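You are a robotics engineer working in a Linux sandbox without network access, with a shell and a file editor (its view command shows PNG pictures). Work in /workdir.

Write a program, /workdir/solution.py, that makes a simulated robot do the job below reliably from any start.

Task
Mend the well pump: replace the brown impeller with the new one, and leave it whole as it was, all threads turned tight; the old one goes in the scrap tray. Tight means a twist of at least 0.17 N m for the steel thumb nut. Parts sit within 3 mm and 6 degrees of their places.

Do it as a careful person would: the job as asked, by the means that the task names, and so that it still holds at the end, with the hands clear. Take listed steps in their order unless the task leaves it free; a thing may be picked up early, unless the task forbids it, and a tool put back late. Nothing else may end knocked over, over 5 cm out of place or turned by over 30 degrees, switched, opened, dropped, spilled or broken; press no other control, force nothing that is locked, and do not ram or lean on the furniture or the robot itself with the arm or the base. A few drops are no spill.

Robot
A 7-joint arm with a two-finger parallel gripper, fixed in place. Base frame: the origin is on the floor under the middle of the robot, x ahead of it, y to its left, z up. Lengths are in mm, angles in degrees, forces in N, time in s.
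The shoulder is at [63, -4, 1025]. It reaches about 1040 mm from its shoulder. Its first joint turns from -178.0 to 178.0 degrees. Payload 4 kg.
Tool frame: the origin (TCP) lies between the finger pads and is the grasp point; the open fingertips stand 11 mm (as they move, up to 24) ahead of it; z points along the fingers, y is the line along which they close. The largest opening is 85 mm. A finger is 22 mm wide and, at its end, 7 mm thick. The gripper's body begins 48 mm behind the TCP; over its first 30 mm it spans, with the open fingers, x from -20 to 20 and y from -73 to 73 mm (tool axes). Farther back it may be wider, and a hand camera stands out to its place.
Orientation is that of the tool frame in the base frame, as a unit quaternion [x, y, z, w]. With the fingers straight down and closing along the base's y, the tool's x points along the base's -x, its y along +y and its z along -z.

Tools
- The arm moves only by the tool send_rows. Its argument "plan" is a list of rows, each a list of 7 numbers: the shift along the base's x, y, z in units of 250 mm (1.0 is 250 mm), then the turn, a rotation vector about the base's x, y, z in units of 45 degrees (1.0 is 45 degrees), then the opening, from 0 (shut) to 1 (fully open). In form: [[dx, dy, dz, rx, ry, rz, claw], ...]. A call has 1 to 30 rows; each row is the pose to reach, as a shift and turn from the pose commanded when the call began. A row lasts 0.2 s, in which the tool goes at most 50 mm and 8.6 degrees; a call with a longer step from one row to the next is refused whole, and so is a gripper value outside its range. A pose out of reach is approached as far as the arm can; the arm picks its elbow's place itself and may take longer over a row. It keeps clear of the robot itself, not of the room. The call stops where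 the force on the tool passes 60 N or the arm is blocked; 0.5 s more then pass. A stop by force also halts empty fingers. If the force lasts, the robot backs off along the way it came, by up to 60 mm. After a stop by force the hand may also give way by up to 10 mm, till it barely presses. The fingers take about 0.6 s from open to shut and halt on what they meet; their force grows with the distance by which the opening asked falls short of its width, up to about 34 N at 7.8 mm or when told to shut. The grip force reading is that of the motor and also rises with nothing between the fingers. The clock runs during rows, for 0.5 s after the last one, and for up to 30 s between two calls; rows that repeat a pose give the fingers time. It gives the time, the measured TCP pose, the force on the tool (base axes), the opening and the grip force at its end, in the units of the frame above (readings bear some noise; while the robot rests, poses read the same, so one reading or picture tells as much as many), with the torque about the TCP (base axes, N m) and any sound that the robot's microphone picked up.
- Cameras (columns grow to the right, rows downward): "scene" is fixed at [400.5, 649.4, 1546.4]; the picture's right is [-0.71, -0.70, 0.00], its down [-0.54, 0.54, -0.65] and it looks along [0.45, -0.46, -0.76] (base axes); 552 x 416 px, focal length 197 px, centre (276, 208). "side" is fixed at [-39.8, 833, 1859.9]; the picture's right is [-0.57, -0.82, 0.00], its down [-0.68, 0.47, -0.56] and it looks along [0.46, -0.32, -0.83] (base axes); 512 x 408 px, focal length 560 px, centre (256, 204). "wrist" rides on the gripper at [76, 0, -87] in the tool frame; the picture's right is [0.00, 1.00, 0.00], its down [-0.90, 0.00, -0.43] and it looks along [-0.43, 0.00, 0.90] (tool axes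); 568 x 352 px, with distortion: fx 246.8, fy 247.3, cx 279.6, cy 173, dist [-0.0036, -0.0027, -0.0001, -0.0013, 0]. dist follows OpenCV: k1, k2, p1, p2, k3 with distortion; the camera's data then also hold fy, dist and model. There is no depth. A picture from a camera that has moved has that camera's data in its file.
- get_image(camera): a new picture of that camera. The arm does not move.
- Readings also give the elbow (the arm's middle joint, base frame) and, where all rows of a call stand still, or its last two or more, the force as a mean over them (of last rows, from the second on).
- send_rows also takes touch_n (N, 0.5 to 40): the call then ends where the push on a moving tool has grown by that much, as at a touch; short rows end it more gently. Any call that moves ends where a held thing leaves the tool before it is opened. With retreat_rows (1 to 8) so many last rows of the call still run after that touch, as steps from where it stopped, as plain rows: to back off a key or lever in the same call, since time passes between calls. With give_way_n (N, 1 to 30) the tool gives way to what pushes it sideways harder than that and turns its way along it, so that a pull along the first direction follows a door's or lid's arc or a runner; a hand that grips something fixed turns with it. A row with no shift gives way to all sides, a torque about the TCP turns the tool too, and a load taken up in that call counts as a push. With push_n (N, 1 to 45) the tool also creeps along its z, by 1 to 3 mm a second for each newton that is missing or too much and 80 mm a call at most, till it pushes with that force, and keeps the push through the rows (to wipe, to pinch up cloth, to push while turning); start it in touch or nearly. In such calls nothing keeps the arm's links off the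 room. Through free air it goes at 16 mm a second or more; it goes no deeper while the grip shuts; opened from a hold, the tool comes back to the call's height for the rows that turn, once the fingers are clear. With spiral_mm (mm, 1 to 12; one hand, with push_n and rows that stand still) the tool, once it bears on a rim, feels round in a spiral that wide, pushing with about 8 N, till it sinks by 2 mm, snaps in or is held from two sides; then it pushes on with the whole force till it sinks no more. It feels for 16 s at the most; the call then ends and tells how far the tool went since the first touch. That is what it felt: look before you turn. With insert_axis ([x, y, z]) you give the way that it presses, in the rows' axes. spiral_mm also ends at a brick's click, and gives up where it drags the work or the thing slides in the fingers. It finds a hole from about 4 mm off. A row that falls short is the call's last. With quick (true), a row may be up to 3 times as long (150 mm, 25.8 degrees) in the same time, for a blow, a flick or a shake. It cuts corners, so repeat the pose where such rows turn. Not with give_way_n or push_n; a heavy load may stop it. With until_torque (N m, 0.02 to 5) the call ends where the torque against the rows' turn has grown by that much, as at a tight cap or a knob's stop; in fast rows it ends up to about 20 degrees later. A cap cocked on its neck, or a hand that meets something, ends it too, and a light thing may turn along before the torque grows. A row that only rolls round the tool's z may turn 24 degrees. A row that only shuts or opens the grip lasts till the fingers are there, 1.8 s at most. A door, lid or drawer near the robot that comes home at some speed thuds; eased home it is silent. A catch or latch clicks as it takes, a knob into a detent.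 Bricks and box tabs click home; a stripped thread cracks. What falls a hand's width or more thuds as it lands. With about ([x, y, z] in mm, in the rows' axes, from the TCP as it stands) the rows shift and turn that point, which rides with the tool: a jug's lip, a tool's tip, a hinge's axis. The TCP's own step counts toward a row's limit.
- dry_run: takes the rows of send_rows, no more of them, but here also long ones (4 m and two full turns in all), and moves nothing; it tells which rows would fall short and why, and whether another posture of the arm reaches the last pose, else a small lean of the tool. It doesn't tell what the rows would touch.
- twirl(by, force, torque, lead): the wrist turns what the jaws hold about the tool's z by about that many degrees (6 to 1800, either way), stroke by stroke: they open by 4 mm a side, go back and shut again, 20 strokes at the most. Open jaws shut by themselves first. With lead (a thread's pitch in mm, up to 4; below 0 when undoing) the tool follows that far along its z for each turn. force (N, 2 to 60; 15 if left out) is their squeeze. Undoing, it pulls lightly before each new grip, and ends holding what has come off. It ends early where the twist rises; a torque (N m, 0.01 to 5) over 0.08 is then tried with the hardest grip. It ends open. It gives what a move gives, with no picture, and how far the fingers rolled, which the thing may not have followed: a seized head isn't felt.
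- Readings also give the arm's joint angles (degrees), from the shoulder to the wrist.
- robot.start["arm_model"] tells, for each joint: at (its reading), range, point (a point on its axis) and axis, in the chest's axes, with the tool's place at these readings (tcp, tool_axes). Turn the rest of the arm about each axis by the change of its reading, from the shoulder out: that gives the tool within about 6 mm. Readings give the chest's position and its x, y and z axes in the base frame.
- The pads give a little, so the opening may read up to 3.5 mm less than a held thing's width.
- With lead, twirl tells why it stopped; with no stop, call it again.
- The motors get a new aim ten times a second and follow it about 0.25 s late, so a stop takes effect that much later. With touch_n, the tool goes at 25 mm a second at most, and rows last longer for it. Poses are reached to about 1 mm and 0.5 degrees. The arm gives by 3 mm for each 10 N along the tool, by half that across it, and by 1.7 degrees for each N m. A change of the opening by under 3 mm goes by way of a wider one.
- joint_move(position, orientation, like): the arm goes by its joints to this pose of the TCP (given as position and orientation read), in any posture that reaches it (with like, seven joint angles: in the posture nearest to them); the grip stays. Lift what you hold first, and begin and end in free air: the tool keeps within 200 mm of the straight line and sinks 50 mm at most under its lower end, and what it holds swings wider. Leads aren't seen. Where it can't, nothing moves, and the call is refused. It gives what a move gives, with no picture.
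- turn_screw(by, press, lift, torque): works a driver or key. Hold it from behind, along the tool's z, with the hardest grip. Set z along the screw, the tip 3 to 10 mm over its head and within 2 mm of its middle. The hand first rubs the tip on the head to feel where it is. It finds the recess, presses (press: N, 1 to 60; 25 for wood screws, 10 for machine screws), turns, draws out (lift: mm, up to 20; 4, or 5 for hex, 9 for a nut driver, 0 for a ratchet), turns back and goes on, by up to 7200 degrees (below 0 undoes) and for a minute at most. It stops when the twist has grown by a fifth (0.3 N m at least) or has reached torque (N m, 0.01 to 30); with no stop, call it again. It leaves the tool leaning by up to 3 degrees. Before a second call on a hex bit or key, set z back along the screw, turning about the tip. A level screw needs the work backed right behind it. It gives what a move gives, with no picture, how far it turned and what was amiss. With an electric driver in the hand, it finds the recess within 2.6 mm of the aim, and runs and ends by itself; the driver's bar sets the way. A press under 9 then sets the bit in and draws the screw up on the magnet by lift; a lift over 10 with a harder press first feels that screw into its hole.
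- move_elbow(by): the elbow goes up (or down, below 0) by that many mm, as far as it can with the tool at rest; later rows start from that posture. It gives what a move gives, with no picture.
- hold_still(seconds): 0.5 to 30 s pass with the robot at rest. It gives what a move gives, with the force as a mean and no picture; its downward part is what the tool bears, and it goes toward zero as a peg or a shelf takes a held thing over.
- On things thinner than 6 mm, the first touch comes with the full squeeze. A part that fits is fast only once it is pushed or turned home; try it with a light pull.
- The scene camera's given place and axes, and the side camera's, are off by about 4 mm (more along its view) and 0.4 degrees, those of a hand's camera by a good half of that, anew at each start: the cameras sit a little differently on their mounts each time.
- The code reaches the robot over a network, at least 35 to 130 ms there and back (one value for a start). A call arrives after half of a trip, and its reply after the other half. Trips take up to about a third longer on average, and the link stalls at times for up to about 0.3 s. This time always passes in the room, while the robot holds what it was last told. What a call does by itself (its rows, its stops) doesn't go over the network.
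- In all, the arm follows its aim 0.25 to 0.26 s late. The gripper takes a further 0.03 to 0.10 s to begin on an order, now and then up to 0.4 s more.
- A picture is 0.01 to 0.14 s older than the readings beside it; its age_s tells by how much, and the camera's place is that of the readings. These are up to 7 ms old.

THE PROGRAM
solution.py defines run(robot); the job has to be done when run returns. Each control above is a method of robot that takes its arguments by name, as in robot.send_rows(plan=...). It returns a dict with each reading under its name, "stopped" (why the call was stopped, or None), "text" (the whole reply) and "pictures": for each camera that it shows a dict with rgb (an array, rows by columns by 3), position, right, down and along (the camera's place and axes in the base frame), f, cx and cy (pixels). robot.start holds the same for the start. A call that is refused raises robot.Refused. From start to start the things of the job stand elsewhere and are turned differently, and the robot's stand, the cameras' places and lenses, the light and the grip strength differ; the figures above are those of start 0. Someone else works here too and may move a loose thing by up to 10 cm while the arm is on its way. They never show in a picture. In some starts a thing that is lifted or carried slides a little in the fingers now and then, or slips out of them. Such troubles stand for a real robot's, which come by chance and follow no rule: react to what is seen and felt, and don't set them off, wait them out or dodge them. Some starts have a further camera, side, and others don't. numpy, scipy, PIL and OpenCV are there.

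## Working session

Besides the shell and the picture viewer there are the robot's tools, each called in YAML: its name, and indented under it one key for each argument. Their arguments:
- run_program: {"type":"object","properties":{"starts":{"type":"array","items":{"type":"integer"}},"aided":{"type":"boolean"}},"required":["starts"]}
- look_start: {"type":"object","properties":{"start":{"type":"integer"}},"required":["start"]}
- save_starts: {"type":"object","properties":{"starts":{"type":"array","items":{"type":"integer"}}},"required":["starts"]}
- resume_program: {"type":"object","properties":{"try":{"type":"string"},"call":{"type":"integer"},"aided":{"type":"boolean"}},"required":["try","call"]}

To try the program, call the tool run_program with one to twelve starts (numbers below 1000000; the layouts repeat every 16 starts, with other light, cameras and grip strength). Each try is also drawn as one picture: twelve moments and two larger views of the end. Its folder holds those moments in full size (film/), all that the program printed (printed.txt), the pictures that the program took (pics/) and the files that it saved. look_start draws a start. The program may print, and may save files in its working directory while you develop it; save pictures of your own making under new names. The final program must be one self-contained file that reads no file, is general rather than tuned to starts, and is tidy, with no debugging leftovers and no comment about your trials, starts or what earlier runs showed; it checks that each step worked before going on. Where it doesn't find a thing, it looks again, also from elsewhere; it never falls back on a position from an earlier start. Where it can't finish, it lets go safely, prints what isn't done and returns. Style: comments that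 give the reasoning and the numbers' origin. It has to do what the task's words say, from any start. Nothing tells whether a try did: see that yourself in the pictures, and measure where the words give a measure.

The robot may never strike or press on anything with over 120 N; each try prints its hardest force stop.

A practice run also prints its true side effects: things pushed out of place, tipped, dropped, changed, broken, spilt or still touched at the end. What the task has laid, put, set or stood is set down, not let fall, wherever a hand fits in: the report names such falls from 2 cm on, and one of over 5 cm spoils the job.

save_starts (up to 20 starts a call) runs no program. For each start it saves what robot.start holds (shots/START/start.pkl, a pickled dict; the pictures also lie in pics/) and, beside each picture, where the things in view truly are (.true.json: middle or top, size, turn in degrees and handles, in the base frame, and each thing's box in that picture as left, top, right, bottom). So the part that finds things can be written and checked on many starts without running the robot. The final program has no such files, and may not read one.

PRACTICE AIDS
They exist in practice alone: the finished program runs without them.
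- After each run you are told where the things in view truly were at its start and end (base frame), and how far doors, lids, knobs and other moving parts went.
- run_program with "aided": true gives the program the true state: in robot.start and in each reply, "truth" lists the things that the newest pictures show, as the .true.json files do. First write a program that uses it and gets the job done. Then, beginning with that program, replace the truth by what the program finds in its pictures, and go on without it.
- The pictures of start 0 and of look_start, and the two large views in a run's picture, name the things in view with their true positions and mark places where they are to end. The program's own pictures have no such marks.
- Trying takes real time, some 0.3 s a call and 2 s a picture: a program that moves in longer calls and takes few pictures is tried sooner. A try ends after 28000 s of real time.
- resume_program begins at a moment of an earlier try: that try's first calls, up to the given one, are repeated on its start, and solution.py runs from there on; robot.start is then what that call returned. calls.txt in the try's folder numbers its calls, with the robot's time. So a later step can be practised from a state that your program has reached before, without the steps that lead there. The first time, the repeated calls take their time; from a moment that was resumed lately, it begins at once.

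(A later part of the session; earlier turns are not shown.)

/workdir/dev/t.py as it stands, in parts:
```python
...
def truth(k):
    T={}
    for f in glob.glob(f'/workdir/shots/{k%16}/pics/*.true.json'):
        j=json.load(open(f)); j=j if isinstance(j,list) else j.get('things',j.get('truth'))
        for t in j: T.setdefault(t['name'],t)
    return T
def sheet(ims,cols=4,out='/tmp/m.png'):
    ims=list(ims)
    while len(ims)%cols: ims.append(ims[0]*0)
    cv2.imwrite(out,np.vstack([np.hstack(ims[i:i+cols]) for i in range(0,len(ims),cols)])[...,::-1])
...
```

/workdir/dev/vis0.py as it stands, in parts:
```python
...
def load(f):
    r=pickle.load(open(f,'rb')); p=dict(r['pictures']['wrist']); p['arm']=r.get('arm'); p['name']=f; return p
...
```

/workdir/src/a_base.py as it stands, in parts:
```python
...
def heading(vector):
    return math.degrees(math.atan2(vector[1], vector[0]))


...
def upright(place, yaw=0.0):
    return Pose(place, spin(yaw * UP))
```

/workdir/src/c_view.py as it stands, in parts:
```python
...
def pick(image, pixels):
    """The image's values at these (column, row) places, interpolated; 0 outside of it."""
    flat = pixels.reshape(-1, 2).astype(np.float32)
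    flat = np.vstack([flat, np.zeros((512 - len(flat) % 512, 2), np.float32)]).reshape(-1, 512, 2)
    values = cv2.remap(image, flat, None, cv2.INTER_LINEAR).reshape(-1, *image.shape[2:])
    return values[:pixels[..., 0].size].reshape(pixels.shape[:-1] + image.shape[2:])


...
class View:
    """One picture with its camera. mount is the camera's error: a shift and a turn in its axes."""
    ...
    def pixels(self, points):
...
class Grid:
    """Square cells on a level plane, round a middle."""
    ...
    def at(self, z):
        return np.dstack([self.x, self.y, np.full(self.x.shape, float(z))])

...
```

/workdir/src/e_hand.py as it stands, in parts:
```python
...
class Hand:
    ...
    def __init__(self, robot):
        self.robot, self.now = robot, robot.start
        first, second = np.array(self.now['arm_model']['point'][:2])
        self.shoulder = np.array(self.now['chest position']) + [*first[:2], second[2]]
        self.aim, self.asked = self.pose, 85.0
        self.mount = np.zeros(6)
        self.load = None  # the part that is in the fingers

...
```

```bash
cd /workdir && sed -n 1,300p src/h_job.py
```

```text
# ---------------------------------------------------------------- the job

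class Job:
    STROKE = 2 * Hand.TWIST
    PITCH = 1.0   # of the M6 rods
    THREAD = 6.0  # how far a nut rises before it is off its thread
    SHORT = 0.25  # the gap under a nut that is run down but not yet tightened
    # N m. A reading has a noise of 0.025, so FIRM is well over the 0.17 asked for. At about 0.4
    # the pads slip on the nut, so they can't strip its thread.
    FIRM, TIGHT = 0.24, 0.32

    def __init__(self, robot):
        self.robot, self.hand = robot, Hand(robot)
        self.bench = None
        self.left = ['find the parts', 'scrap the brown impeller', 'fit the new impeller', 'close the pump',
                     'tighten the nuts', 'check the scrap tray']

    def run(self):
        self.survey()
        self.left.pop(0)
        *off, old = self.strip()
        self.left.pop(0)
        self.new.seat, self.new.yaw = old.seat, old.yaw
        self.carry(self.new, self.refit)
        self.left.pop(0)
        for part in reversed(off):
            self.carry(part, self.screw_on if part.shape is NUT else self.refit)
        self.left.pop(0)
        self.tighten_all()
        self.left.pop(0)
        self.travel(self.over(old.pose.place), 85)
        if not self.in_tray(old):
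            self.carry(old, self.scrap)
        self.left.pop(0)

    def carry(self, part, deliver):
        """Bring the part where it belongs. If it is lost on the way, get it back."""
        hand = self.hand
        for _ in range(10):
            try:
                if part.pose is part.seat:
                    self.take(part)
                else:
                    self.fetch(part)
                if deliver(part):
                    return
            except Lost:
                print(f'The {part.name} is neither in the fingers nor in its place; looking for it.')
                hand.load = None
                self.seek(part, hand.pose.place)
        raise Failed(f'the {part.name} could not be put in its place')

    # ------------------------------------------------------------ finding things

    def find_pump(self):
        """Roughly where the pump stands, and the two views that bear it out."""
        hand = self.hand
        height = hand.pose.place[2]
        views = [View(picture) for picture in self.robot.start['pictures'].values()]
        ahead = hand.bearing(hand.pose.place)
        for aside in (None, 0, 35, -35, 70, -70, 105, -105):
            if aside is not None:
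                place = hand.shoulder + 450 * level(np.clip(ahead + aside, -170, 170))
                hand.fly(hand.twisted(hand.within_reach(np.array([*place[:2], height])), 140), 85)
                views = [hand.look(), View(self.robot.get_image(camera='scene')['pictures']['scene'])]
            score, pump = spot_pump(views, Grid(hand.shoulder, 900, 10), range(500, 941, 20), range(0, 180, 15))
            if score < 0.1:
                continue
            # From two sides, with the pump in the middle of the picture and the hand over the leaflet.
            views = []
            for twist in sorted((-120, 120), key=lambda t: abs(t - hand.twist(hand.aim))):
                yaw = hand.bearing(pump.place) + 180 + twist
                place = pump.place - 85 * level(yaw)
                place[2] = max(place[2] + 330, height - 130)
                hand.fly(hand_down(hand.within_reach(place), yaw), 85)
                views.append(hand.look())
            score, pump = spot_pump(views, Grid(pump.place, 220, 4), pump.place[2] + np.arange(-72, 73, 6),
                                    pump.yaw + np.arange(-16, 17, 4))
            if score > 0.3:
                return pump, views
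        raise Failed('the pump is not to be seen')

    def survey(self):
        hand = self.hand
        pump, views = self.find_pump()
        # Close views from all round: what the camera's error does to one, it undoes in the opposite one.
        for twists in ((135, 45, -45, -135), (100, 0, -100)):
            for twist in np.array(twists) * np.sign(hand.twist(hand.aim)):
                yaw = hand.bearing(pump.place) + 180 + twist
                tool = hand_down(hand.within_reach(pump.place + 35 * level(yaw) + 210 * UP), yaw)
                if hand.aim.place[2] > tool.place[2] + 40:
                    hand.fly(tool.shifted(30 * UP))
                    if not hand.move(tool, step=5, touch_n=6):
                        raise Failed('something stands higher than the pump should')
                hand.fly(tool)
                views.append(hand.look())
            hand.mount, found, miss = calibrate(views, pump)
            if miss < 1:
                break
        else:
            raise Failed('the pump does not look as it should')
        pump = self.touch_height(found)
        for view in views:
            view.remount(hand.mount)

        self.bench = bench = Bench(pump, hand)
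        self.nuts = [Part('nut', NUT, pump * Pose([u, 0, NUT_SEAT])) for u in (-ROD_SPAN, ROD_SPAN)]
        self.head = Part('head', HEAD, pump * Pose(HEAD_SEAT * UP), 'brass')
        self.sleeve = Part('sleeve', SLEEVE, pump * Pose(SLEEVE_SEAT * UP))
        self.stages = [(Part('diffuser', DIFFUSER, pump * Pose((DIFFUSER_SEAT + STAGE * k) * UP), 'black'),
                        Part('impeller', IMPELLER, pump * Pose((IMPELLER_SEAT + STAGE * k) * UP), 'white'))
                       for k in reversed(range(STAGES))]
        self.new = Part('new impeller', IMPELLER, colour='white')
        bench.things += [*self.nuts, self.head, self.sleeve, *sum(self.stages, ()), self.new]
        for view in views:
            bench.take_stock(view)
        if bench.tray.pose is None:
            self.seek_tray(pump.place)
        score, pose = best(bench.find(self.new, view, pump.place, 300) for view in views)
        if score > SURE:
            bench.enter(self.new, pose)
        else:
            self.seek(self.new, pump.place)

    def touch_height(self, pump):
        """Pictures from straight above can't tell the table's height from the camera's. The shut
        fingertips on a nut's top can; the pump's pose and the camera's mount are put right by it."""
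        hand = self.hand
        top = min((pump([u, 0, NUT_SEAT + NUT.height]) for u in (-ROD_SPAN, ROD_SPAN)),
                  key=lambda place: length(place - hand.shoulder))
        error = self.touch(top)
        if error is None:
            raise Failed('no nut is felt where one is seen')
        hand.mount[:3] += error * hand.look().camera.turn.inv().apply(UP)
        return pump.shifted(error * UP)

    def touch(self, top):
        """Feel with the shut fingertips how much higher than this place a nut's top is; None if it is not there."""
        hand = self.hand
        touching = hand.twisted(top + fingertip(0) * UP, hand.twist(hand.aim))
        hand.fly(touching.shifted(42 * UP))
        hand.fingers(0)
        hand.fly(touching.shifted(13 * UP), step=15)
        error = None if hand.rise(-26, step=2, touch_n=4) else hand.pose.place[2] - touching.place[2]
        hand.rise(42)
        return error

    def look(self, part=None):
        """A picture in which to see this part. The map is brought up to date from it."""
        view = self.hand.look()
        self.bench.take_stock(view)
        view.cover(self.bench.skins(part))
        return view

    def vantages(self, place):
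        """Views of the table from high up: first round this place, then all round the pump."""
        hand, bench = self.hand, self.bench
        side = level(hand.bearing(bench.pump.place) + 90)
        now = float(np.clip(hand.twist(hand.aim), -120, 120))
        for target, twist in [(place, now), (place, now - math.copysign(120, now)),
                              (bench.pump.place + 230 * side, -90), (bench.pump.place - 230 * side, 90),
                              (bench.pump.place, 0), (bench.pump.place + 100 * side, 120),
                              (bench.pump.place - 100 * side, -120)]:
            yaw = hand.bearing(target) + 180 + twist
            over = hand.within_reach(np.array([*target[:2], bench.z + 320]) - 40 * level(yaw))
            self.travel(hand.twisted(over, twist), None if hand.load else 85)
            yield self.look()

    def seek_tray(self, place):
        if not any(self.bench.track_tray(view) for view in self.vantages(place)):
            raise Failed('the scrap tray is not to be seen')

    def close_views(self, part, place):
        """Two views of a place from opposite sides, as low as the hand can move about."""
        hand, views = self.hand, []
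        for twist in np.array([95, -95]) * math.copysign(1, hand.twist(hand.aim)):
            yaw = hand.bearing(place) + 180 + twist
            self.travel(self.over(place - 35 * level(yaw), yaw), 85)
            views.append(self.look(part))
        return views

    def sightings(self, part, place):
        """(match, pose) for each place where a part that was last known about here may have got to."""
        bench, tried = self.bench, []
        at_pump = length((place - bench.pump.place)[:2]) < 110
        if at_pump and part.seat:
            yield bench.perched(part, self.close_views(part, bench.pump.place))
        vantages = self.vantages(place)
        while len(tried) < 15:
            spots = [spot for spot in bench.lump_places(place) if all(length(spot - old) > 25 for old in tried)]
            if spots and (tried or at_pump or next(vantages, None)):
                views = self.close_views(part, spots[0])
                spot = min(bench.lump_places(spots[0]) + [spots[0]], key=lambda new: length(new - spots[0]) or 40)
                tried += [spots[0], spot]
                yield bench.lying(part, views, spot, Part.RESTS[part.shape])
            elif next(vantages, None) is None:
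                break
        if part.seat and not at_pump:
            yield bench.perched(part, self.close_views(part, bench.pump.place))

    def seek(self, part, place):
        part.pose, found = None, []
        for sighting in self.sightings(part, place):
            found.append(sighting)
            if sighting[0] > SURE:
                break
        score, pose = best(found)
        if score < LIKELY:
            raise Failed(f'the {part.name} is not to be seen')
        self.bench.enter(part, pose)

    def confirm(self, part):
        """Look whether the part still lies where it did; if not, find it."""
        before = part.pose
        score, pose = self.bench.check(part, self.look(part))
        if score < LIKELY - 0.05:
            self.seek(part, before.place)
            return False
        part.pose = pose
        return length(pose.place - before.place) < 6

    def in_tray(self, part):
        self.confirm(part)
        inside = self.bench.tray.pose.inverse()(part.pose(part.shape.middle))
        return (np.abs(inside) < [TRAY_SIZE[0] / 2, TRAY_SIZE[1] / 2, TRAY.height]).all()

    def check_hold(self, part):
        view = self.look(part)
        part.held = self.bench.in_hand(part, view)
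        return view

    # ------------------------------------------------------------ carrying things

    def clear_height(self, goal):
        """The TCP's height at which the hand and its load pass over everything on the way to the goal."""
        hand, bench, hang = self.hand, self.bench, 0.0
        for tool in (hand.aim, hand_down(goal.place, 0), goal):
            tool = Pose(np.zeros(3), tool.turn)
            hang = max(hang, -lowest(tool, 0))
            if hand.load:  # it may slide down by some 8 mm
                hang = max(hang, 8 - (tool * hand.load.held)(hand.load.shape.rims)[:, 2].min())
        way = np.zeros(bench.top.shape, bool)
        way[bench.grid.cells(np.linspace(hand.aim.place, goal.place, 100))] = True
        off, unknown = bench.grid.away(way), np.minimum(bench.unknown(), 270)  # the leaflet's height
        # The camera reaches out by 110 mm, at 70 mm over the TCP.
        return bench.z + 12 + max(max(bench.stands(hand.load).max(), unknown[off < 55].max()) + hang,
                                  unknown[off < 120].max() - 70)

    def over(self, place, yaw=None):
        """The hand pointing down, at that height over this place."""
        hand = self.hand
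        if yaw is None:
            yaw = hand.bearing(place) + 180 + np.clip(hand.twist(hand.aim), -140, 140)
        return hand_down(hand.within_reach(np.array([*place[:2], self.clear_height(hand_down(place, yaw))])), yaw)

    def travel(self, goal, opening=None):
        """Up, across, and down to the goal. The hand doesn't lean while it crosses or turns."""
        hand, height = self.hand, self.clear_height(goal)
        if hand.aim.place[2] < height - 3 and not hand.rise(height - hand.aim.place[2], step=15):
            if hand.now['stopped']:
                raise Failed('the hand is held down')
        for tool in (hand.aim, goal):
            if lean(tool) > 15:
                place = np.array([*tool.place[:2], max(height, tool.place[2])])
                hand.fly(hand_down(hand.within_reach(place), facing(tool)), opening)
        if goal.place[2] < height - 3:
            hand.fly(goal.shifted((height - goal.place[2]) * UP), opening)
            if lean(goal) > 15 and not hand.move(goal, step=5, touch_n=8) and hand.now['stopped']:
                raise Failed('something is in the way of the hand')
        hand.fly(goal, opening, step=45 if goal.place[2] >= height - 3 else 25)

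    def hold(self, part, pose):
        """The fingers have shut on the part at this pose, which squares it up and centres it."""
        hand = self.hand
        held = hand.pose.inverse() * pose
        held = held.turned(Rotation.align_vectors([held.axis * [1, 0, 1]], [held.axis])[0], fingertip(hand.opening) * UP)
        part.held, part.gripped, hand.load = held.shifted([0, -held.place[1], 0]), hand.opening, part

    def grip(self, part, pose, goal, width):
        """Go in along the fingers and shut them on the part. Tells whether they have it."""
        hand = self.hand
        hand.fingers(width + GAPE)
        if hand.creep(goal, (10, 4, 0), -goal.axis) or length(hand.pose.place - goal.place) < 2.5:
            hand.fingers(0)
            if abs(hand.opening - width + 1) < 4:
                self.hold(part, pose)
                part.pose = None
                return True
            hand.fingers(width + GAPE)
        hand.move(goal * Pose(-HOVER * UP), step=12)
        return False

    def let_go(self, part, pose):
        hand = self.hand
        hand.fingers(part.gripped + GAPE)
        part.pose = pose
        hand.move(hand.aim * Pose(-HOVER * UP), step=12)

    def set_down(self, part, goal, slack):
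        """Lower the held part till it bears, and let go; not if it bears more than slack too high,
```

```bash
cd /workdir && sed -n 300,600p src/h_job.py
```

```text
        """Lower the held part till it bears, and let go; not if it bears more than slack too high,
        or not at all. A part that is not let go upright may tip or roll, and is found anew."""
        hand = self.hand
        self.travel(goal.shifted(25 * UP))
        if hand.move(goal.shifted(-slack * UP - 7 * UP), step=3, touch_n=4) or hand.pose.place[2] > goal.place[2] + slack:
            return False
        pose = hand.pose * part.held
        self.let_go(part, upright([*pose.place[:2], goal(part.held.place)[2]], pose.yaw))
        if pose.tilt > 3:
            self.seek(part, pose.place)
        return True

    def park(self, part):
        bench = self.bench
        for slack in (5, 15, 15, 15):
            keep_clear = [thing.pose.place for thing in (self.new, bench.tray) if thing.pose]
            goal = Room(bench, part).parking(keep_clear)
            self.travel(self.over(goal.place, facing(goal)))
            self.check_hold(part)
            goal = Room(bench, part).parking(keep_clear)
            if self.set_down(part, goal, slack):
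                return True
            bench.lumps[bench.grid.off(goal(part.held.place)) < 25] = True
        raise Failed(f'the {part.name} could not be set down')

    def fetch(self, part):
        """Pick the part up in the plain grip, wherever it lies by now. If it is on its side or hard
        to get at, it is first taken by any grip and stood in the open, as often as that needs."""
        bench = self.bench
        for _ in range(15):
            # Look from the height of the pump, and again from close by: someone may have moved it.
            goal = Room(bench, part).plain_grip()
            self.travel(self.over(part.pose(part.shape.middle), goal and facing(goal)), 85)
            if not self.confirm(part):
                continue
            room = Room(bench, part)
            plain = room.plain_grip()
            goal, width = (plain, part.width) if plain else room.any_grip()
            grip = part.pose.inverse() * goal
            self.travel(goal * Pose(-HOVER * UP), width + GAPE)
            if not self.confirm(part):
                continue
            pose = part.pose
            if self.grip(part, pose, pose * grip, width):
                if plain and part.shape is NUT and length(pose.place - part.seat.place) < self.THREAD + 2:
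                    self.unscrew(part, self.THREAD)
                if plain:
                    return
                self.park(part)
            else:
                self.seek(part, pose.place)
        raise Failed(f'the {part.name} could not be picked up')

    # ------------------------------------------------------------ taking the pump apart

    def strip(self):
        """Take parts off, down to the brown impeller, which goes in the tray. Gives them in order."""
        off = []
        for part in (*self.nuts, self.head, self.sleeve, *sum(self.stages, ())):
            self.carry(part, lambda part: self.scrap(part) if part.colour == 'brown' else self.park(part))
            off.append(part)
            if part.colour == 'brown':
                return off
        raise Failed('there is no brown impeller in the pump')

    def take(self, part):
        """Take a part from its seat. The head is gripped by two flats of its boss; the parts under
        it 30 degrees off the line of the rods, so that neither rod hides them from the camera."""
        hand, bench, shape = self.hand, self.bench, part.shape
        if shape is NUT:
            part.yaw = hand.bearing(part.seat.place) + 180 - Hand.TWIST
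        else:
            yaws = bench.pump.yaw + np.array((90, -90) if shape is HEAD else (30, -30, 150, -150))
            part.yaw = min(yaws, key=lambda yaw: abs(hand.twist(hand_down(bench.pump.place, yaw))))
        for _ in range(3):
            self.travel(hand_down(part.seat.place + (part.hold + HOVER) * UP, part.yaw), part.width + GAPE)
            view = self.look(part)
            pose = fit([view], shape, part.seat, [1, 1, 0, 0, 0, 1.0 * (shape is HEAD)])
            if shape is IMPELLER:
                part.colour = 'brown'
                if not bench.looks_like(part, view, pose):
                    part.colour = 'white'
            if self.grip(part, pose, hand_down(pose.place + part.hold * UP, part.yaw), part.width):
                if shape is NUT:
                    part.seat = Pose((part.seat.place + pose.place) / 2, part.seat.turn)
                    self.unscrew(part, 0.0)
                return
        raise Failed(f'the {part.name} could not be gripped')

    def regrip(self, nut, twist, raised):
        """Open, turn back to this twist, and shut again; raised is how far the nut is off its seat."""
        hand = self.hand
        goal = hand.twisted(nut.seat.place + (nut.hold + raised) * UP, twist)
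        hand.fingers(nut.width + 8)
        hand.settle()
        turn = twist - hand.twist(hand.aim)
        count = math.ceil(abs(turn) / 12) or 1
        hand.send([((goal.place - hand.aim.place) * t, -hand.aim.axis * turn * t)
                   for t in np.arange(1, count + 1) / count])
        hand.fingers(0)
        if abs(hand.opening - nut.width) > 3:
            raise Lost
        self.hold(nut, nut.seat.shifted(raised * UP))
        nut.pose = nut.seat

    def pulls_free(self):
        """Pull lightly: 6 mm of the arm's give is about 15 N. If the nut holds, go back."""
        hand = self.hand
        before = hand.pose.place[2]
        hand.rise(6, step=3, rest=1)
        if hand.pose.place[2] > before + 4:
            return True
        hand.rise(-6)
        return False

    def unscrew(self, nut, raised):
        rise = self.PITCH * self.STROKE / 360
        for _ in range(15):
            if raised > self.THREAD - 0.5 and self.pulls_free():
                nut.pose = None
                return
            self.regrip(nut, -Hand.TWIST, raised)
            self.hand.roll(self.STROKE, rise)
            raised = min(raised + rise, self.THREAD)
        raise Failed('a nut does not come off')

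    def scrap(self, old):
        bench = self.bench
        for slack in (5, 15, 15, 15):
            self.travel(self.over(bench.tray.pose.place).shifted(30 * UP))
            if not bench.track_tray(self.check_hold(old)):
                self.seek_tray(bench.tray.pose.place)
            shifts = lattice(12, 24, 12, 0)
            goal = Room(bench, old).putting(bench.tray.pose(shifts + TRAY_FLOOR * UP), np.linalg.norm(shifts, axis=1))
            if goal and self.set_down(old, goal, slack):
                return self.in_tray(old)
        raise Failed('the brown impeller could not be laid in the tray')

    # ------------------------------------------------------------ putting the pump together

    def tool_for(self, part, place, yaw):
        """The tool's pose, at about this yaw, in which the held part stands upright at the place."""
        turn = hand_down(place, yaw).turn
        turn = Rotation.align_vectors([UP], [(turn * part.held.turn).apply(UP)])[0] * turn
        return Pose(place - turn.apply(part.held.place), turn)

    def lower_onto(self, part, yaw, meets, home):
        """Lower the held part over its seat. meets is the height of its underside at which it
        first comes on something, and home that at which it is down. Tells whether it got there."""
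        hand = self.hand
        place = np.array([*part.seat.place[:2], self.bench.z + home])
        entry = max(meets, SHAFT_TOP) - home

        def short():
            return hand.pose.place[2] - goal.place[2]

        # Each try looks anew how the part is held. The six-sided bore has 8 degrees of play.
        for turn in (0, 12, -12):
            self.travel(self.tool_for(part, place + (entry + 22) * UP, yaw))
            self.check_hold(part)
            if lean(part.held) > 12:
                break
            if part.shape is IMPELLER:
                yaw = facing(hand.pose) + wrap(part.seat.yaw + turn - (hand.pose * part.held).yaw, 60)
            elif part.shape is HEAD:
                yaw = facing(hand.pose) + wrap(part.seat.yaw - (hand.pose * part.held).yaw, 180)
            goal = self.tool_for(part, place, yaw)
            hand.creep(goal, [entry + 13, *(meets - home + np.array([9, 5, 2]))])
            hand.move(goal.shifted(-6 * UP), step=3, touch_n=10)
            if short() > 2.5:
                hand.send([(np.zeros(3), np.zeros(3))] * 2, push_n=10, spiral_mm=4)
            if short() > 2.5:
                hand.rise(-short() - 6, step=3, touch_n=10)
            if short() < 2.5:
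                return True
        self.park(part)  # to grip it afresh
        return False

    def refit(self, part):
        home = part.seat.place[2] - self.bench.z
        meets = {HEAD: ROD_TOP - 13, SLEEVE: SHAFT_TOP - 9, DIFFUSER: home + STAGE, IMPELLER: SHAFT_TOP}[part.shape]
        if not self.lower_onto(part, part.yaw, meets, home):
            return False
        self.let_go(part, part.seat)
        if self.bench.check(part, self.look(part), 2)[0] < LIKELY - 0.1:
            raise Lost
        return True

    def screw_on(self, nut):
        """Start the nut and run it down till it is just short of the head. If one were tightened
        while the other ear is free, it would lever the head up out of the sleeve."""
        hand, gap = self.hand, self.THREAD
        if not self.lower_onto(nut, hand.bearing(nut.seat.place) + 180 + Hand.TWIST, ROD_TOP, NUT_SEAT + gap):
            return False
        for _ in range(5):
            self.regrip(nut, Hand.TWIST, gap)
            if gap > self.THREAD - self.PITCH:
                hand.rise(-2)  # about 5 N, so that the thread takes
            # The first run stays well short, since only a touch tells where the nut has got to.
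            angle = 360 * (gap - (1.5 if gap > 3 else self.SHORT)) / self.PITCH
            while angle > 0:
                stroke = min(angle, self.STROKE)
                hand.roll(-stroke, -self.PITCH * stroke / 360)
                angle, gap = angle - stroke, gap - self.PITCH * stroke / 360
                if angle > 0:
                    self.regrip(nut, Hand.TWIST, gap)
            self.let_go(nut, nut.seat)
            gap = self.touch(nut.seat([0, 0, NUT.height]))
            if gap is None:
                raise Lost
            if gap < 2 * self.SHORT:
                return True
            self.come_down_on(nut, gap)
        raise Failed('a nut does not run down its thread')

    def come_down_on(self, nut, raised):
        """Put the open fingers round a nut that is on its thread, with a whole stroke ahead."""
        goal = self.hand.twisted(nut.seat.place + (nut.hold + raised) * UP, Hand.TWIST)
        self.travel(goal.shifted(HOVER * UP), nut.width + 8)
        if not self.hand.creep(goal, (20, 3)):
            raise Failed('the fingers do not get round a nut')

    def tighten(self, nut):
        """Turn in small steps till the nut is tight, or has been firm for 60 degrees, over which the
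        twist would grow by 0.9 N m if the pads held. Gives how far it turned before it was firm."""
        hand, firm = self.hand, None
        self.come_down_on(nut, self.SHORT)
        self.regrip(nut, Hand.TWIST, self.SHORT)
        for angle in range(5, 900, 5):
            if hand.twist(hand.aim) < 5 - Hand.TWIST:
                self.regrip(nut, Hand.TWIST, self.SHORT)
            hand.roll(-5, step=2.5)
            twist = hand.now['ft_torque'][2]
            if firm is None and twist > self.FIRM:
                firm = angle
            if twist > self.TIGHT or (firm and angle >= firm + 60):
                self.let_go(nut, nut.seat)
                return firm
        raise Failed('a nut does not get tight')

    def tighten_all(self):
        """Each nut in turn, till both are found still tight: 35 degrees are the give of the pads and the arm."""
        turned = []
        for nut in self.nuts * 5:
            turned.append(self.tighten(nut))
            if len(turned) > 2 and max(turned[-2:]) <= 35:
                return
        raise Failed('the nuts do not stay tight')

    def withdraw(self):
        """Leave nothing in the hand, and the hand clear."""
        hand, part = self.hand, self.hand.load
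        if self.bench is None:
            return
        if part and part.pose is None:
            try:
                self.park(part)
            except (Failed, Lost):
                if hand.load and hand.opening > 6:  # lay it on whatever is below
                    hand.move(Pose([*hand.aim.place[:2], self.bench.z], hand.aim.turn), step=5, touch_n=4)
        hand.fingers(max(hand.asked, hand.opening + 8))
        hand.rise(max(self.clear_height(hand.aim) + 40 - hand.aim.place[2], 1), step=25)


def run(robot):
    job = Job(robot)
    for step in (job.run, job.withdraw):
        try:
            step()
        except (Failed, Lost, robot.Refused) as trouble:
            print(f'Stopped: {str(trouble) or "a part is not where it should be"}.')
    print('Not done: ' + ', '.join(job.left) + '.' if job.left else 'The pump is mended.')
```

```bash
cd /workdir && cat src/z_dev.py build.sh dev/t.py dev/ed.py dev/ev.sh dev/lg.sh; ls runs; ls runs/013_start1 | head -50
```

```text
# ======== development logging (not part of the final program)
import pickle, sys, time, traceback
np.set_printoptions(suppress=True, precision=2, linewidth=250)
def _log(*a): print(*a, file=open('log.txt', 'a'))
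def _stack():
    f, names = sys._getframe(2), []
    while f:
        if isinstance(f.f_locals.get('self'), (Job, Hand)) and not f.f_code.co_name.startswith(('_', '<')): names.append(f.f_code.co_name)
        f = f.f_back
    return [n for n in names[::-1] if n not in ('run', 'strip', 'carry')]
_SKIP = ('time', 'position', 'orientation', 'ft_', 'opening', 'grip_force', 'joint angles', 'elbow', 'chest', 'joints allow', 'truth', 'stopped', 'mean force')
class _Robot:
    def __init__(s, r): s.r, s.start, s.Refused, s.n, s.calls, s.now = r, r.start, r.Refused, 0, 0, r.start
    fate, rng = {}, None
    def inject(s, job, st, kw):
        part, hand = job.hand.load, job.hand
        if s.rng is None: s.rng = np.random.default_rng(int(np.asarray(s.start['pictures']['wrist']['rgb']).sum()) + int(100 * _P))
        if not part or part.pose or 'travel' not in st or 'fetch' in st: return
        key = (id(part), 'lower_onto' in st)
        if key not in s.fate: s.fate[key] = [s.rng.integers(0, 2) if s.rng.random() < _P else -1]
        plan = [list(x) for x in kw['plan']]; wide = min((hand.opening + 14) / 85, 1)
        if _MODE == 'drop':
            if len(plan) < 4: return
            s.fate[key][0] -= 1
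            if s.fate[key][0] != -1: return
            k = s.rng.integers(1, len(plan) - 1); plan = plan[:k + 2]
            for row in plan[k:]: row[6] = wide
            s.r.send_rows(plan=plan); s.calls += 1
        else:
            if s.fate[key][0] < 0 or 'set_down' not in st or 'scrap' in st: return
            s.fate[key][0] = -1; angle = s.rng.uniform(45, 95); y = hand.pose.turn.apply([0, 1, 0])
            way = [[0, 0, 0, *(y * angle * t / 45), 0] for t in np.linspace(0, 1, 14)[1:]]
            drop = max(0, hand.pose.place[2] - job.bench.z - 130) / 250
            s.r.send_rows(plan=[[0, 0, -drop * t, *w[3:]] for t, w in zip(np.linspace(0, 1, 14)[1:], way)])
            s.r.send_rows(plan=[[0, 0, 0, 0, 0, 0, 1]] * 3)
            s.r.send_rows(plan=[[0, 0, drop * t, *(-np.array(w[3:6])), 1] for t, w in zip(np.linspace(0, 1, 14)[1:], way)]); s.calls += 3
        r = dict(s.r.send_rows(plan=[[0, 0, 0, 0, 0, 0, 0]])); r['stopped'] = 'injected'
        _log('  == INJECT', part.name, 'pump-rel', job.bench.pump.inverse()(r['position']))
        return r
    def __getattr__(s, name):
        def call(**kw):
            st = _stack(); job = _Robot.job
            r = (name == 'send_rows' and _MODE and s.inject(job, st, kw)) or getattr(s.r, name)(**kw); s.calls += 1
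            if name == 'get_image':
                d = dict(r); d['arm'] = {k: v for k, v in s.now.items() if k not in ('pictures', 'truth')}; d['mount'] = job.hand.mount.copy(); d['stack'] = st
                pq = lambda p: None if p is None else (p.place, p.turn.as_quat())
                if job.bench:
                    d['pump'] = pq(job.bench.pump); d['top'] = np.packbits(job.bench.top); d['lumps'] = np.packbits(job.bench.lumps)
                    d['things'] = [(t.name, t.colour, pq(t.pose), pq(t.seat), pq(t.held), t is job.hand.load) for t in job.bench.things]
                f, part = sys._getframe(1), None
                while f and part is None: part = f.f_locals.get('part'); f = f.f_back
                d['part'] = job.bench.things.index(part) if job.bench and part in job.bench.things else None
                tag = [n for n in st if n not in ('look',)]
                fn = f"{s.n:03d}_{tag[-1] if tag else ''}_{part.name.replace(' ', '') if part else ''}.pkl"; s.n += 1
                pickle.dump(d, open(fn, 'wb')); _log(f'#{s.calls} PIC', fn)
                s.truth = r.get('truth') or []
            else:
                s.now = r; t = Pose(r['position'], Rotation.from_quat(r['orientation']))
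                _log(f'#{s.calls}', '>'.join(st[:-1] if name == 'send_rows' else st), f"t{r['time']:.0f}", r['position'], f"y{facing(t):.1f} l{180 - t.tilt:.1f}", 'F', r['ft_force'], 'Tz', r['ft_torque'][2], 'op', r['opening'],
                     {k: v for k, v in kw.items() if k != 'plan'} or '', (r['stopped'] or '').split('; the comm')[0])
                for x in r['text'].split('\n'):
                    if not x.startswith(_SKIP): _log('    |', x)
            return r
        return call
def _short(x):
    if isinstance(x, Pose): return f'P({x.place} yaw {x.yaw:.1f} tilt {x.tilt:.1f})'
    if isinstance(x, (tuple, list)): return '(' + ', '.join(_short(i) for i in x) + ')'
    if isinstance(x, (float, np.floating)): return f'{x:.2f}'
    if isinstance(x, Part): return x.name
    return '' if isinstance(x, View) else str(x)
def _trace(owner, name):
    fn = owner[name] if isinstance(owner, dict) else getattr(owner, name)
    def g(*a, **k):
        parts = [x for x in a if isinstance(x, Part)] or ([a[0].part] if isinstance(a[0], Room) else [])
        before = parts[0].held if parts else None
        caller = sys._getframe(1).f_code.co_name
        t0 = time.process_time()
        try: r = fn(*a, **k)
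        except Exception as e:
            _log('  !!', name, _short(parts), repr(e)); raise
        if (name == 'check' and caller == 'take_stock' and r[0] >= LIKELY) or (name == 'lying' and caller != 'sightings'): return r
        t0 = time.process_time() - t0
        if name == 'seek':
            part = parts[0]; mid = part.pose(part.shape.middle)
            T = [t for t in getattr(a[0].robot, 'truth', []) if 'centre' in t and part.name.split()[-1] in t['name']]
            t = min(T, key=lambda t: length(t['centre'] - mid)) if T else None
            _log('  == SEEK', part.name, 'pump-rel', a[0].bench.pump.inverse()(mid), f'tilt {part.pose.tilt:.0f}', t and ('err', t['centre'] - mid, 'true tilt', t['tilt'])); return r
        _log('  ==', name, _short(parts), '->', _short(r), *(['was', _short(before)] if name == 'in_hand' else []), f'[{t0:.0f}s]' if t0 > 2 else '', caller if name in ('check', 'find') else '')
        return r
    if isinstance(owner, dict): owner[name] = g
    else: setattr(owner, name, g)
for _n in ('spot_pump', 'calibrate'): _trace(globals(), _n)
for _n in ('grip', 'set_down', 'lower_onto', 'tighten', 'pulls_free', 'seek', 'touch', 'refit', 'screw_on', 'scrap'): _trace(Job, _n)
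for _n in ('find', 'check', 'lying', 'perched', 'in_hand'): _trace(Bench, _n)
for _n in ('parking', 'any_grip'): _trace(Room, _n)
_init, _run = Job.__init__, run
def _init2(self, robot): _Robot.job = self; _init(self, robot)
Job.__init__ = _init2
def run(robot):
    try: _run(_Robot(robot))
    except Exception: print(traceback.format_exc()[-900:]); _log(traceback.format_exc())
#!/bin/sh
# build.sh [final | drop | tumble]
cd /workdir
if [ "$1" = final ]; then cat src/[a-y]_*.py > solution.py; else cat src/[a-z]_*.py > solution.py; echo "_MODE = '$1'; _P = ${2:-0.6}" >> solution.py; fi
python -c "import ast;ast.parse(open('solution.py').read())" && wc -l solution.py
import sys,glob,pickle,time,json,numpy as np,cv2
from scipy.spatial.transform import Rotation
for _f in sorted(glob.glob('/workdir/src/[a-y]_*.py')): exec(compile(open(_f).read(),_f,'exec'))
np.set_printoptions(suppress=True,precision=2,linewidth=200)
def ld(f,mount=np.zeros(6)):
    r=pickle.load(open(f,'rb')); a=r.get('arm'); p=r['pictures']['wrist']
    if a: tool=Pose(a['position'],Rotation.from_quat(a['orientation'])); op=a['opening']
    else: tool=None; op=85
    v=View(p,mount,tool,op); v.truth=r.get('truth'); v.raw=p['rgb']; v.arm=a; v.file=f
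    if tool is None:
        c=Pose([76,0,-87],Rotation.from_matrix(np.array([[0,1,0],[-.9,0,-.43],[-.43,0,.9]]).T)); v.tool=v.told*c.inverse()
    return v
def truth(k):
    T={}
    for f in glob.glob(f'/workdir/shots/{k%16}/pics/*.true.json'):
        j=json.load(open(f)); j=j if isinstance(j,list) else j.get('things',j.get('truth'))
        for t in j: T.setdefault(t['name'],t)
    return T
def sheet(ims,cols=4,out='/tmp/m.png'):
    ims=list(ims)
    while len(ims)%cols: ims.append(ims[0]*0)
    cv2.imwrite(out,np.vstack([np.hstack(ims[i:i+cols]) for i in range(0,len(ims),cols)])[...,::-1])
def crop(v,items,half=70,size=320,label='',at=None):
    if at is None: at=items[0][1]([0,0,items[0][0].height/2])
    c=v.pixels(at); s=size/(2*half)
    M=np.array([[-s,0,size/2+s*c[0]],[0,-s,size/2+s*c[1]]])
    im=cv2.warpAffine(v.raw,M,(size,size),flags=cv2.INTER_CUBIC)
    for shape,pose in items:
        pts,n=v.outline(shape,pose); sh=v.shows(pts)
        for p,ok in zip(v.pixels(pts)@M[:,:2].T+M[:,2],sh):
            x,y=int(round(p[0])),int(round(p[1]))
            if 0<=x<size and 0<=y<size: im[y:y+2,x:x+2]=(0,255,0) if ok else (255,0,255)
    cv2.putText(im,label,(3,12),0,.4,(255,255,0)); return im
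def unq(x): return None if x is None else Pose(x[0],Rotation.from_quat(x[1]))
SH={'nut':NUT,'head':HEAD,'sleeve':SLEEVE,'diffuser':DIFFUSER,'impeller':IMPELLER,'new impeller':IMPELLER,'scrap tray':TRAY}
class _Rb: pass
def state(f):
    """view, bench, part as they were when the picture was taken"""
    r=pickle.load(open(f,'rb')); v=ld(f,r['mount']); v.stack=r['stack']
    if 'pump' not in r: return v,None,None
    rb=_Rb(); rb.start=pickle.load(open('/workdir/shots/0/start.pkl','rb')); H=Hand(rb); H.now=r['arm']; H.aim=H.pose
    B=Bench(unq(r['pump']),H); B.top=np.unpackbits(r['top'])[:B.top.size].reshape(B.top.shape)>0
    B.things=[]
    if 'lumps' in r: B.lumps=np.unpackbits(r['lumps'])[:B.top.size].reshape(B.top.shape)>0
    for n,c,p,s,h,l in r['things']:
        t=Part(n,SH[n],unq(s),c); t.pose=unq(p); t.held=unq(h); B.things.append(t)
        if t.pose and t.seat and length(t.pose.place-t.seat.place)<1e-6: t.pose=t.seat
        if l: H.load=t; t.gripped=H.opening
        if n=='scrap tray': B.tray=t
    part=None if r['part'] is None else B.things[r['part']]
    B.things.sort(key=lambda t:t is not B.tray); v.cover(B.skins(part)); return v,B,part
def nearest_truth(v,place,key=''):
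    T=[t for t in v.truth or [] if 'centre' in t and key in t['name']]
    return min(T,key=lambda t:length(np.array(t['centre'])-place)) if T else None
def sub(f,a,b):
    f='/workdir/src/'+f; s=open(f).read(); assert s.count(a)==1,(f,a,s.count(a)); open(f,'w').write(s.replace(a,b))
def cut(f,a,b,new):
    f='/workdir/src/'+f; s=open(f).read(); assert s.count(a)==1,(f,a,s.count(a)); i=s.index(a); j=s.index(b,i); open(f,'w').write(s[:i]+new+s[j:])
#!/bin/sh
# ev.sh run [pattern]: the eventful lines of a log
awk '/^#/{n=$1} /^  (==|!!)|thud|left the|Traceback|Error/{print n, $0}' /workdir/runs/$1/log.txt | grep -vE "${2:-pulls_free|spot_pump|calibrate|genexpr|parking|in_hand|True|touch|check .*(confirm|refit)}" | sed 's/  */ /g; s/array//; s/\.[0-9][0-9]* *\]/]/g' | cut -c1-${3:-150}
#!/bin/sh
# lg.sh run from to : compact log between call numbers
awk -v a=$2 -v b=$3 '/^#/{n=substr($1,2)+0} n>=a&&n<=b' /workdir/runs/$1/log.txt | sed "s/stopped in row/STOP/; s/: the force on the tool changed by as much as was asked/ touch/; s/: the torque grew by the amount asked/ torque/; s/{'touch_n': \([0-9]*\)}/tn\1/; s/{'until_torque': \([0-9.]*\)}/ut\1/; s/>move / /; s/>fly / /; s/, /,/g; s/  *$//" | cut -c1-${4:-170}
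002_start0
003_start0
004_start0
005_start0
006_start0
006_start1
006_start11
006_start12
006_start13
006_start14
006_start15
006_start2
006_start3
006_start4
006_start7
006_start8
007_start3
007_start5
008_start1
008_start14
008_start6
009_start1
009_start14
009_start6
010_start0
010_start1
010_start2
010_start3
010_start4
010_start5
010_start7
010_start8
011_start3
012_start1
012_start3
012_start4
012_start8
013_start1
013_start3
013_start4
013_start8
000_find_pump_.pkl
001_find_pump_.pkl
002_survey_.pkl
003_survey_.pkl
004_survey_.pkl
005_survey_.pkl
006_touch_height_.pkl
007_take_nut.pkl
008_check_hold_nut.pkl
009_take_nut.pkl
010_check_hold_nut.pkl
011_take_head.pkl
012_vantages_head.pkl
013_close_views_head.pkl
014_close_views_head.pkl
015_close_views_head.pkl
016_close_views_head.pkl
017_vantages_head.pkl
018_close_views_head.pkl
calls.txt
film
film.png
log.txt
pics
printed.txt
solution.py
```

```bash
cd /workdir && dev/ev.sh 013_start1 | tail -30; tail -25 runs/013_start1/log.txt | cut -c1-220; cat runs/013_start1/printed.txt | tail
```

```text
#146 #146 park>travel>fly>move t362 [620.2, 395.4, 931] y-190.1 l0.3 F [-0.5, 0.2, -0] Tz -0.03 op 0.0 stopped in row 8: the held thing left the tool
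#146 | heard: thud
#154 == lying (head) -> (0.00, P([342.66 566.98 720. ] yaw 126.2 tilt 0.0)) [11s] 
#159 == lying (head) -> (0.49, P([670.26 420.51 754] yaw -143.8 tilt 114.0)) [12s] 
#167 !! seek (head) Failed('the arm is held up')
#152 seek>sightings>close_views>travel>fly>move t374 [344.8, 575.4, 900.0] y-48.3 l0.3 F [-0.3, 0.3, -0.2] Tz 0.03 op 84.9  
#153 seek>sightings>close_views>travel>fly>move t375 [336.4, 579.7, 900.2] y-23.8 l0.4 F [0.2, -0.7, 0.5] Tz 0.01 op 84.9  
#154 PIC 014_close_views_head.pkl
  == lying (head) -> (0.00, P([342.66 566.98 720.  ] yaw 126.2 tilt 0.0)) [11s] 
#155 seek>sightings>close_views>travel>fly>move t390 [602.5, 435.2, 902.2] y-49.0 l0.3 F [0.7, 0.2, -0.7] Tz -0.01 op 84.9  
#156 PIC 015_close_views_head.pkl
#157 seek>sightings>close_views>travel>fly>move t395 [637.0, 388.4, 901.1] y-214.3 l0.2 F [-0.3, 0.5, -0.6] Tz -0.01 op 84.9  
#158 seek>sightings>close_views>travel>fly>move t396 [641.8, 381.9, 901.2] y-239.0 l0.1 F [-0.4, 0.9, -0.4] Tz 0.01 op 84.9  
#159 PIC 016_close_views_head.pkl
  == lying (head) -> (0.49, P([670.26 420.51 754.09] yaw -143.8 tilt 114.0)) [12s] 
#160 seek>sightings>vantages>travel>fly>move t414 [567.5, 398.2, 1034.0] y-75.0 l0.2 F [-1.3, 0.6, 0.1] Tz -0.02 op 84.9  
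#161 seek>sightings>vantages>travel>fly>move t415 [564.7, 399.8, 1039.7] y-66.9 l0.2 F [-0.1, -0.2, -0.1] Tz -0.02 op 84.9  
#162 PIC 017_vantages_head.pkl
#163 seek>sightings>close_views>travel>fly>move t418 [685.3, 132.1, 930.8] y-76.4 l0.1 F [-0.6, -0.7, -0.1] Tz -0.03 op 84.9  
#164 PIC 018_close_views_head.pkl
#165 seek>sightings>close_views>travel>rise>move t421 [685.3, 132.1, 1028.4] y-76.4 l0.1 F [0.4, 0.4, -0.3] Tz -0.04 op 84.9  
#166 seek>sightings>close_views>travel>fly>move t425 [677.2, 168.4, 1033.9] y-195.1 l1.8 F [-0.9, 1.7, -0.1] Tz 0.02 op 84.9  stopped in row 17: the arm was blocked
    | stops so far: 1
#167 seek>sightings>close_views>travel>fly>move t427 [678.2, 172.5, 1038.6] y-241.7 l4.4 F [0.3, 0.8, 0.5] Tz 0.01 op 84.9  stopped in row 8: the arm was blocked (hand on something outside)
    | stops so far: 2
  !! seek (head) Failed('the arm is held up')
#168 withdraw>fingers t428 [677.3, 175.2, 1036.5] y-241.8 l4.5 F [-0.9, 1.4, 0.7] Tz 0.05 op 84.9  
    | stops so far: 2
#169 withdraw>rise>move t429 [677.2, 175.4, 1036.9] y-241.8 l4.5 F [0.1, 2.2, 0.7] Tz 0.02 op 84.9  
    | stops so far: 2
The head is neither in the fingers nor in its place; looking for it.
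Stopped: the arm is held up.
Not done: scrap the brown impeller, fit the new impeller, close the pump, tighten the nuts, check the scrap tray.
```

View /workdir/runs/013_start1/film.png

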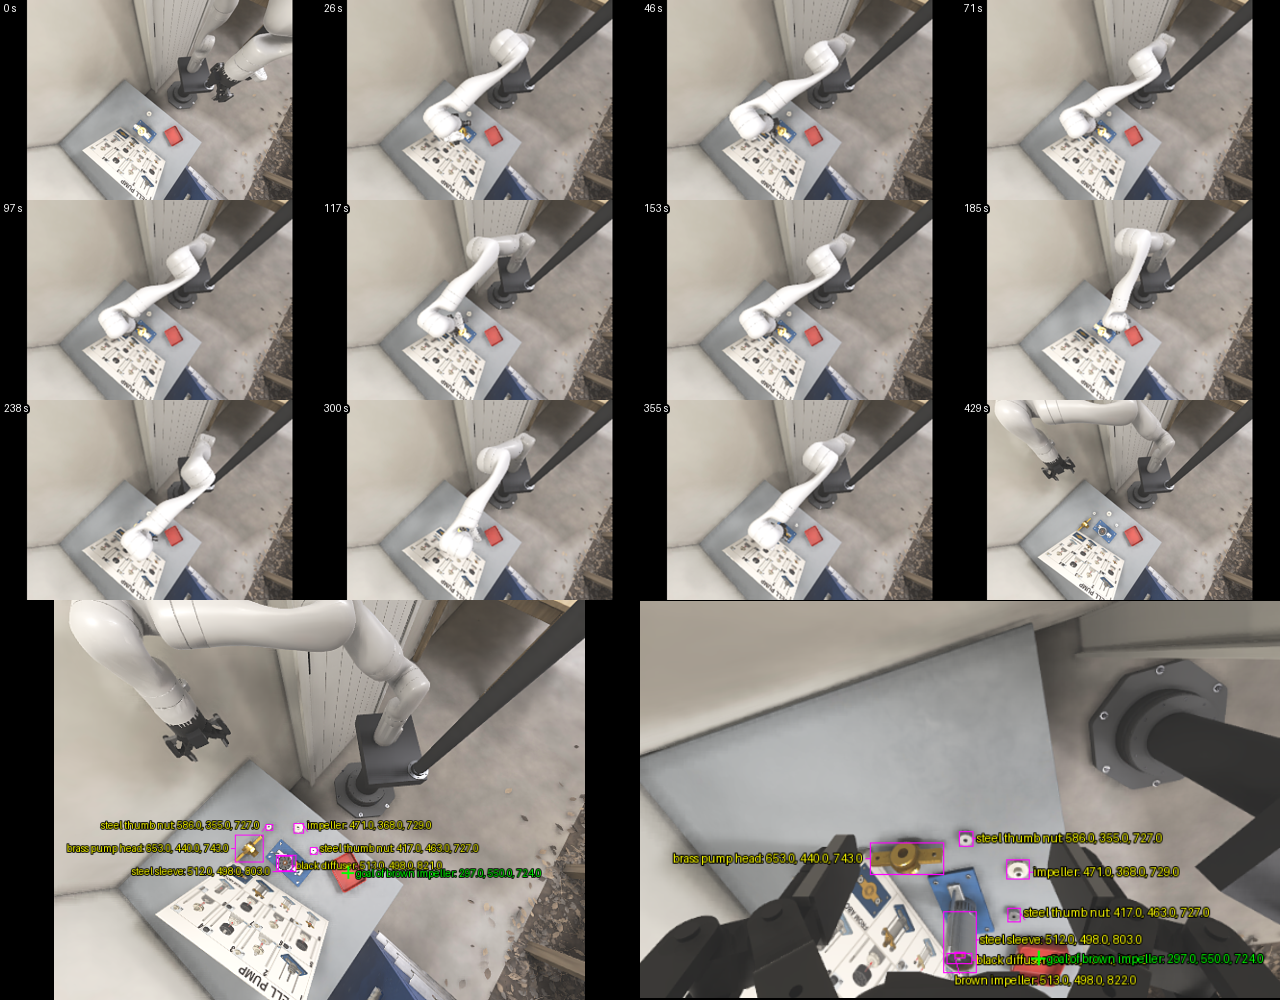

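```bash
cd /workdir && cat > /tmp/t30.py <<'E'
exec(open('/workdir/dev/t.py').read())
ims=[]
for k in range(16):
    s=pickle.load(open(f'/workdir/shots/{k}/start.pkl','rb')); T=truth(k)
    sl=[t for n,t in T.items() if 'sleeve' in n][0]; c=np.array(sl['centre'],float); c[2]=720
    H=np.array(s['chest position'])
    pic=s['pictures'].get('side') or s['pictures']['scene']; v=View(pic)
    g=Grid([0,0],560,3.5); b=heading(c-H)
    P=upright(c,b+180)(g.at(0))
    im=pick(np.asarray(pic['rgb'])[...,:3].copy(),v.pixels(P)).copy()
    for r in (100,200,300,400): cv2.circle(im,(160,160),int(r/3.5),(0,255,0) if r==300 else (90,160,90),1)
    cv2.putText(im,f"{k} {'side' if 'side' in s['pictures'] else 'scene'}",(3,12),0,.45,(255,255,0)); ims.append(im)
sheet(ims,4)
print({n:t for n,t in T.items() if 'lea' in n or 'table' in n or 'bench' in n}, list(T))
E
python /tmp/t30.py
```

```text
{} ['impeller', 'steel sleeve', 'brass pump head', 'steel thumb nut', 'scrap tray']
```

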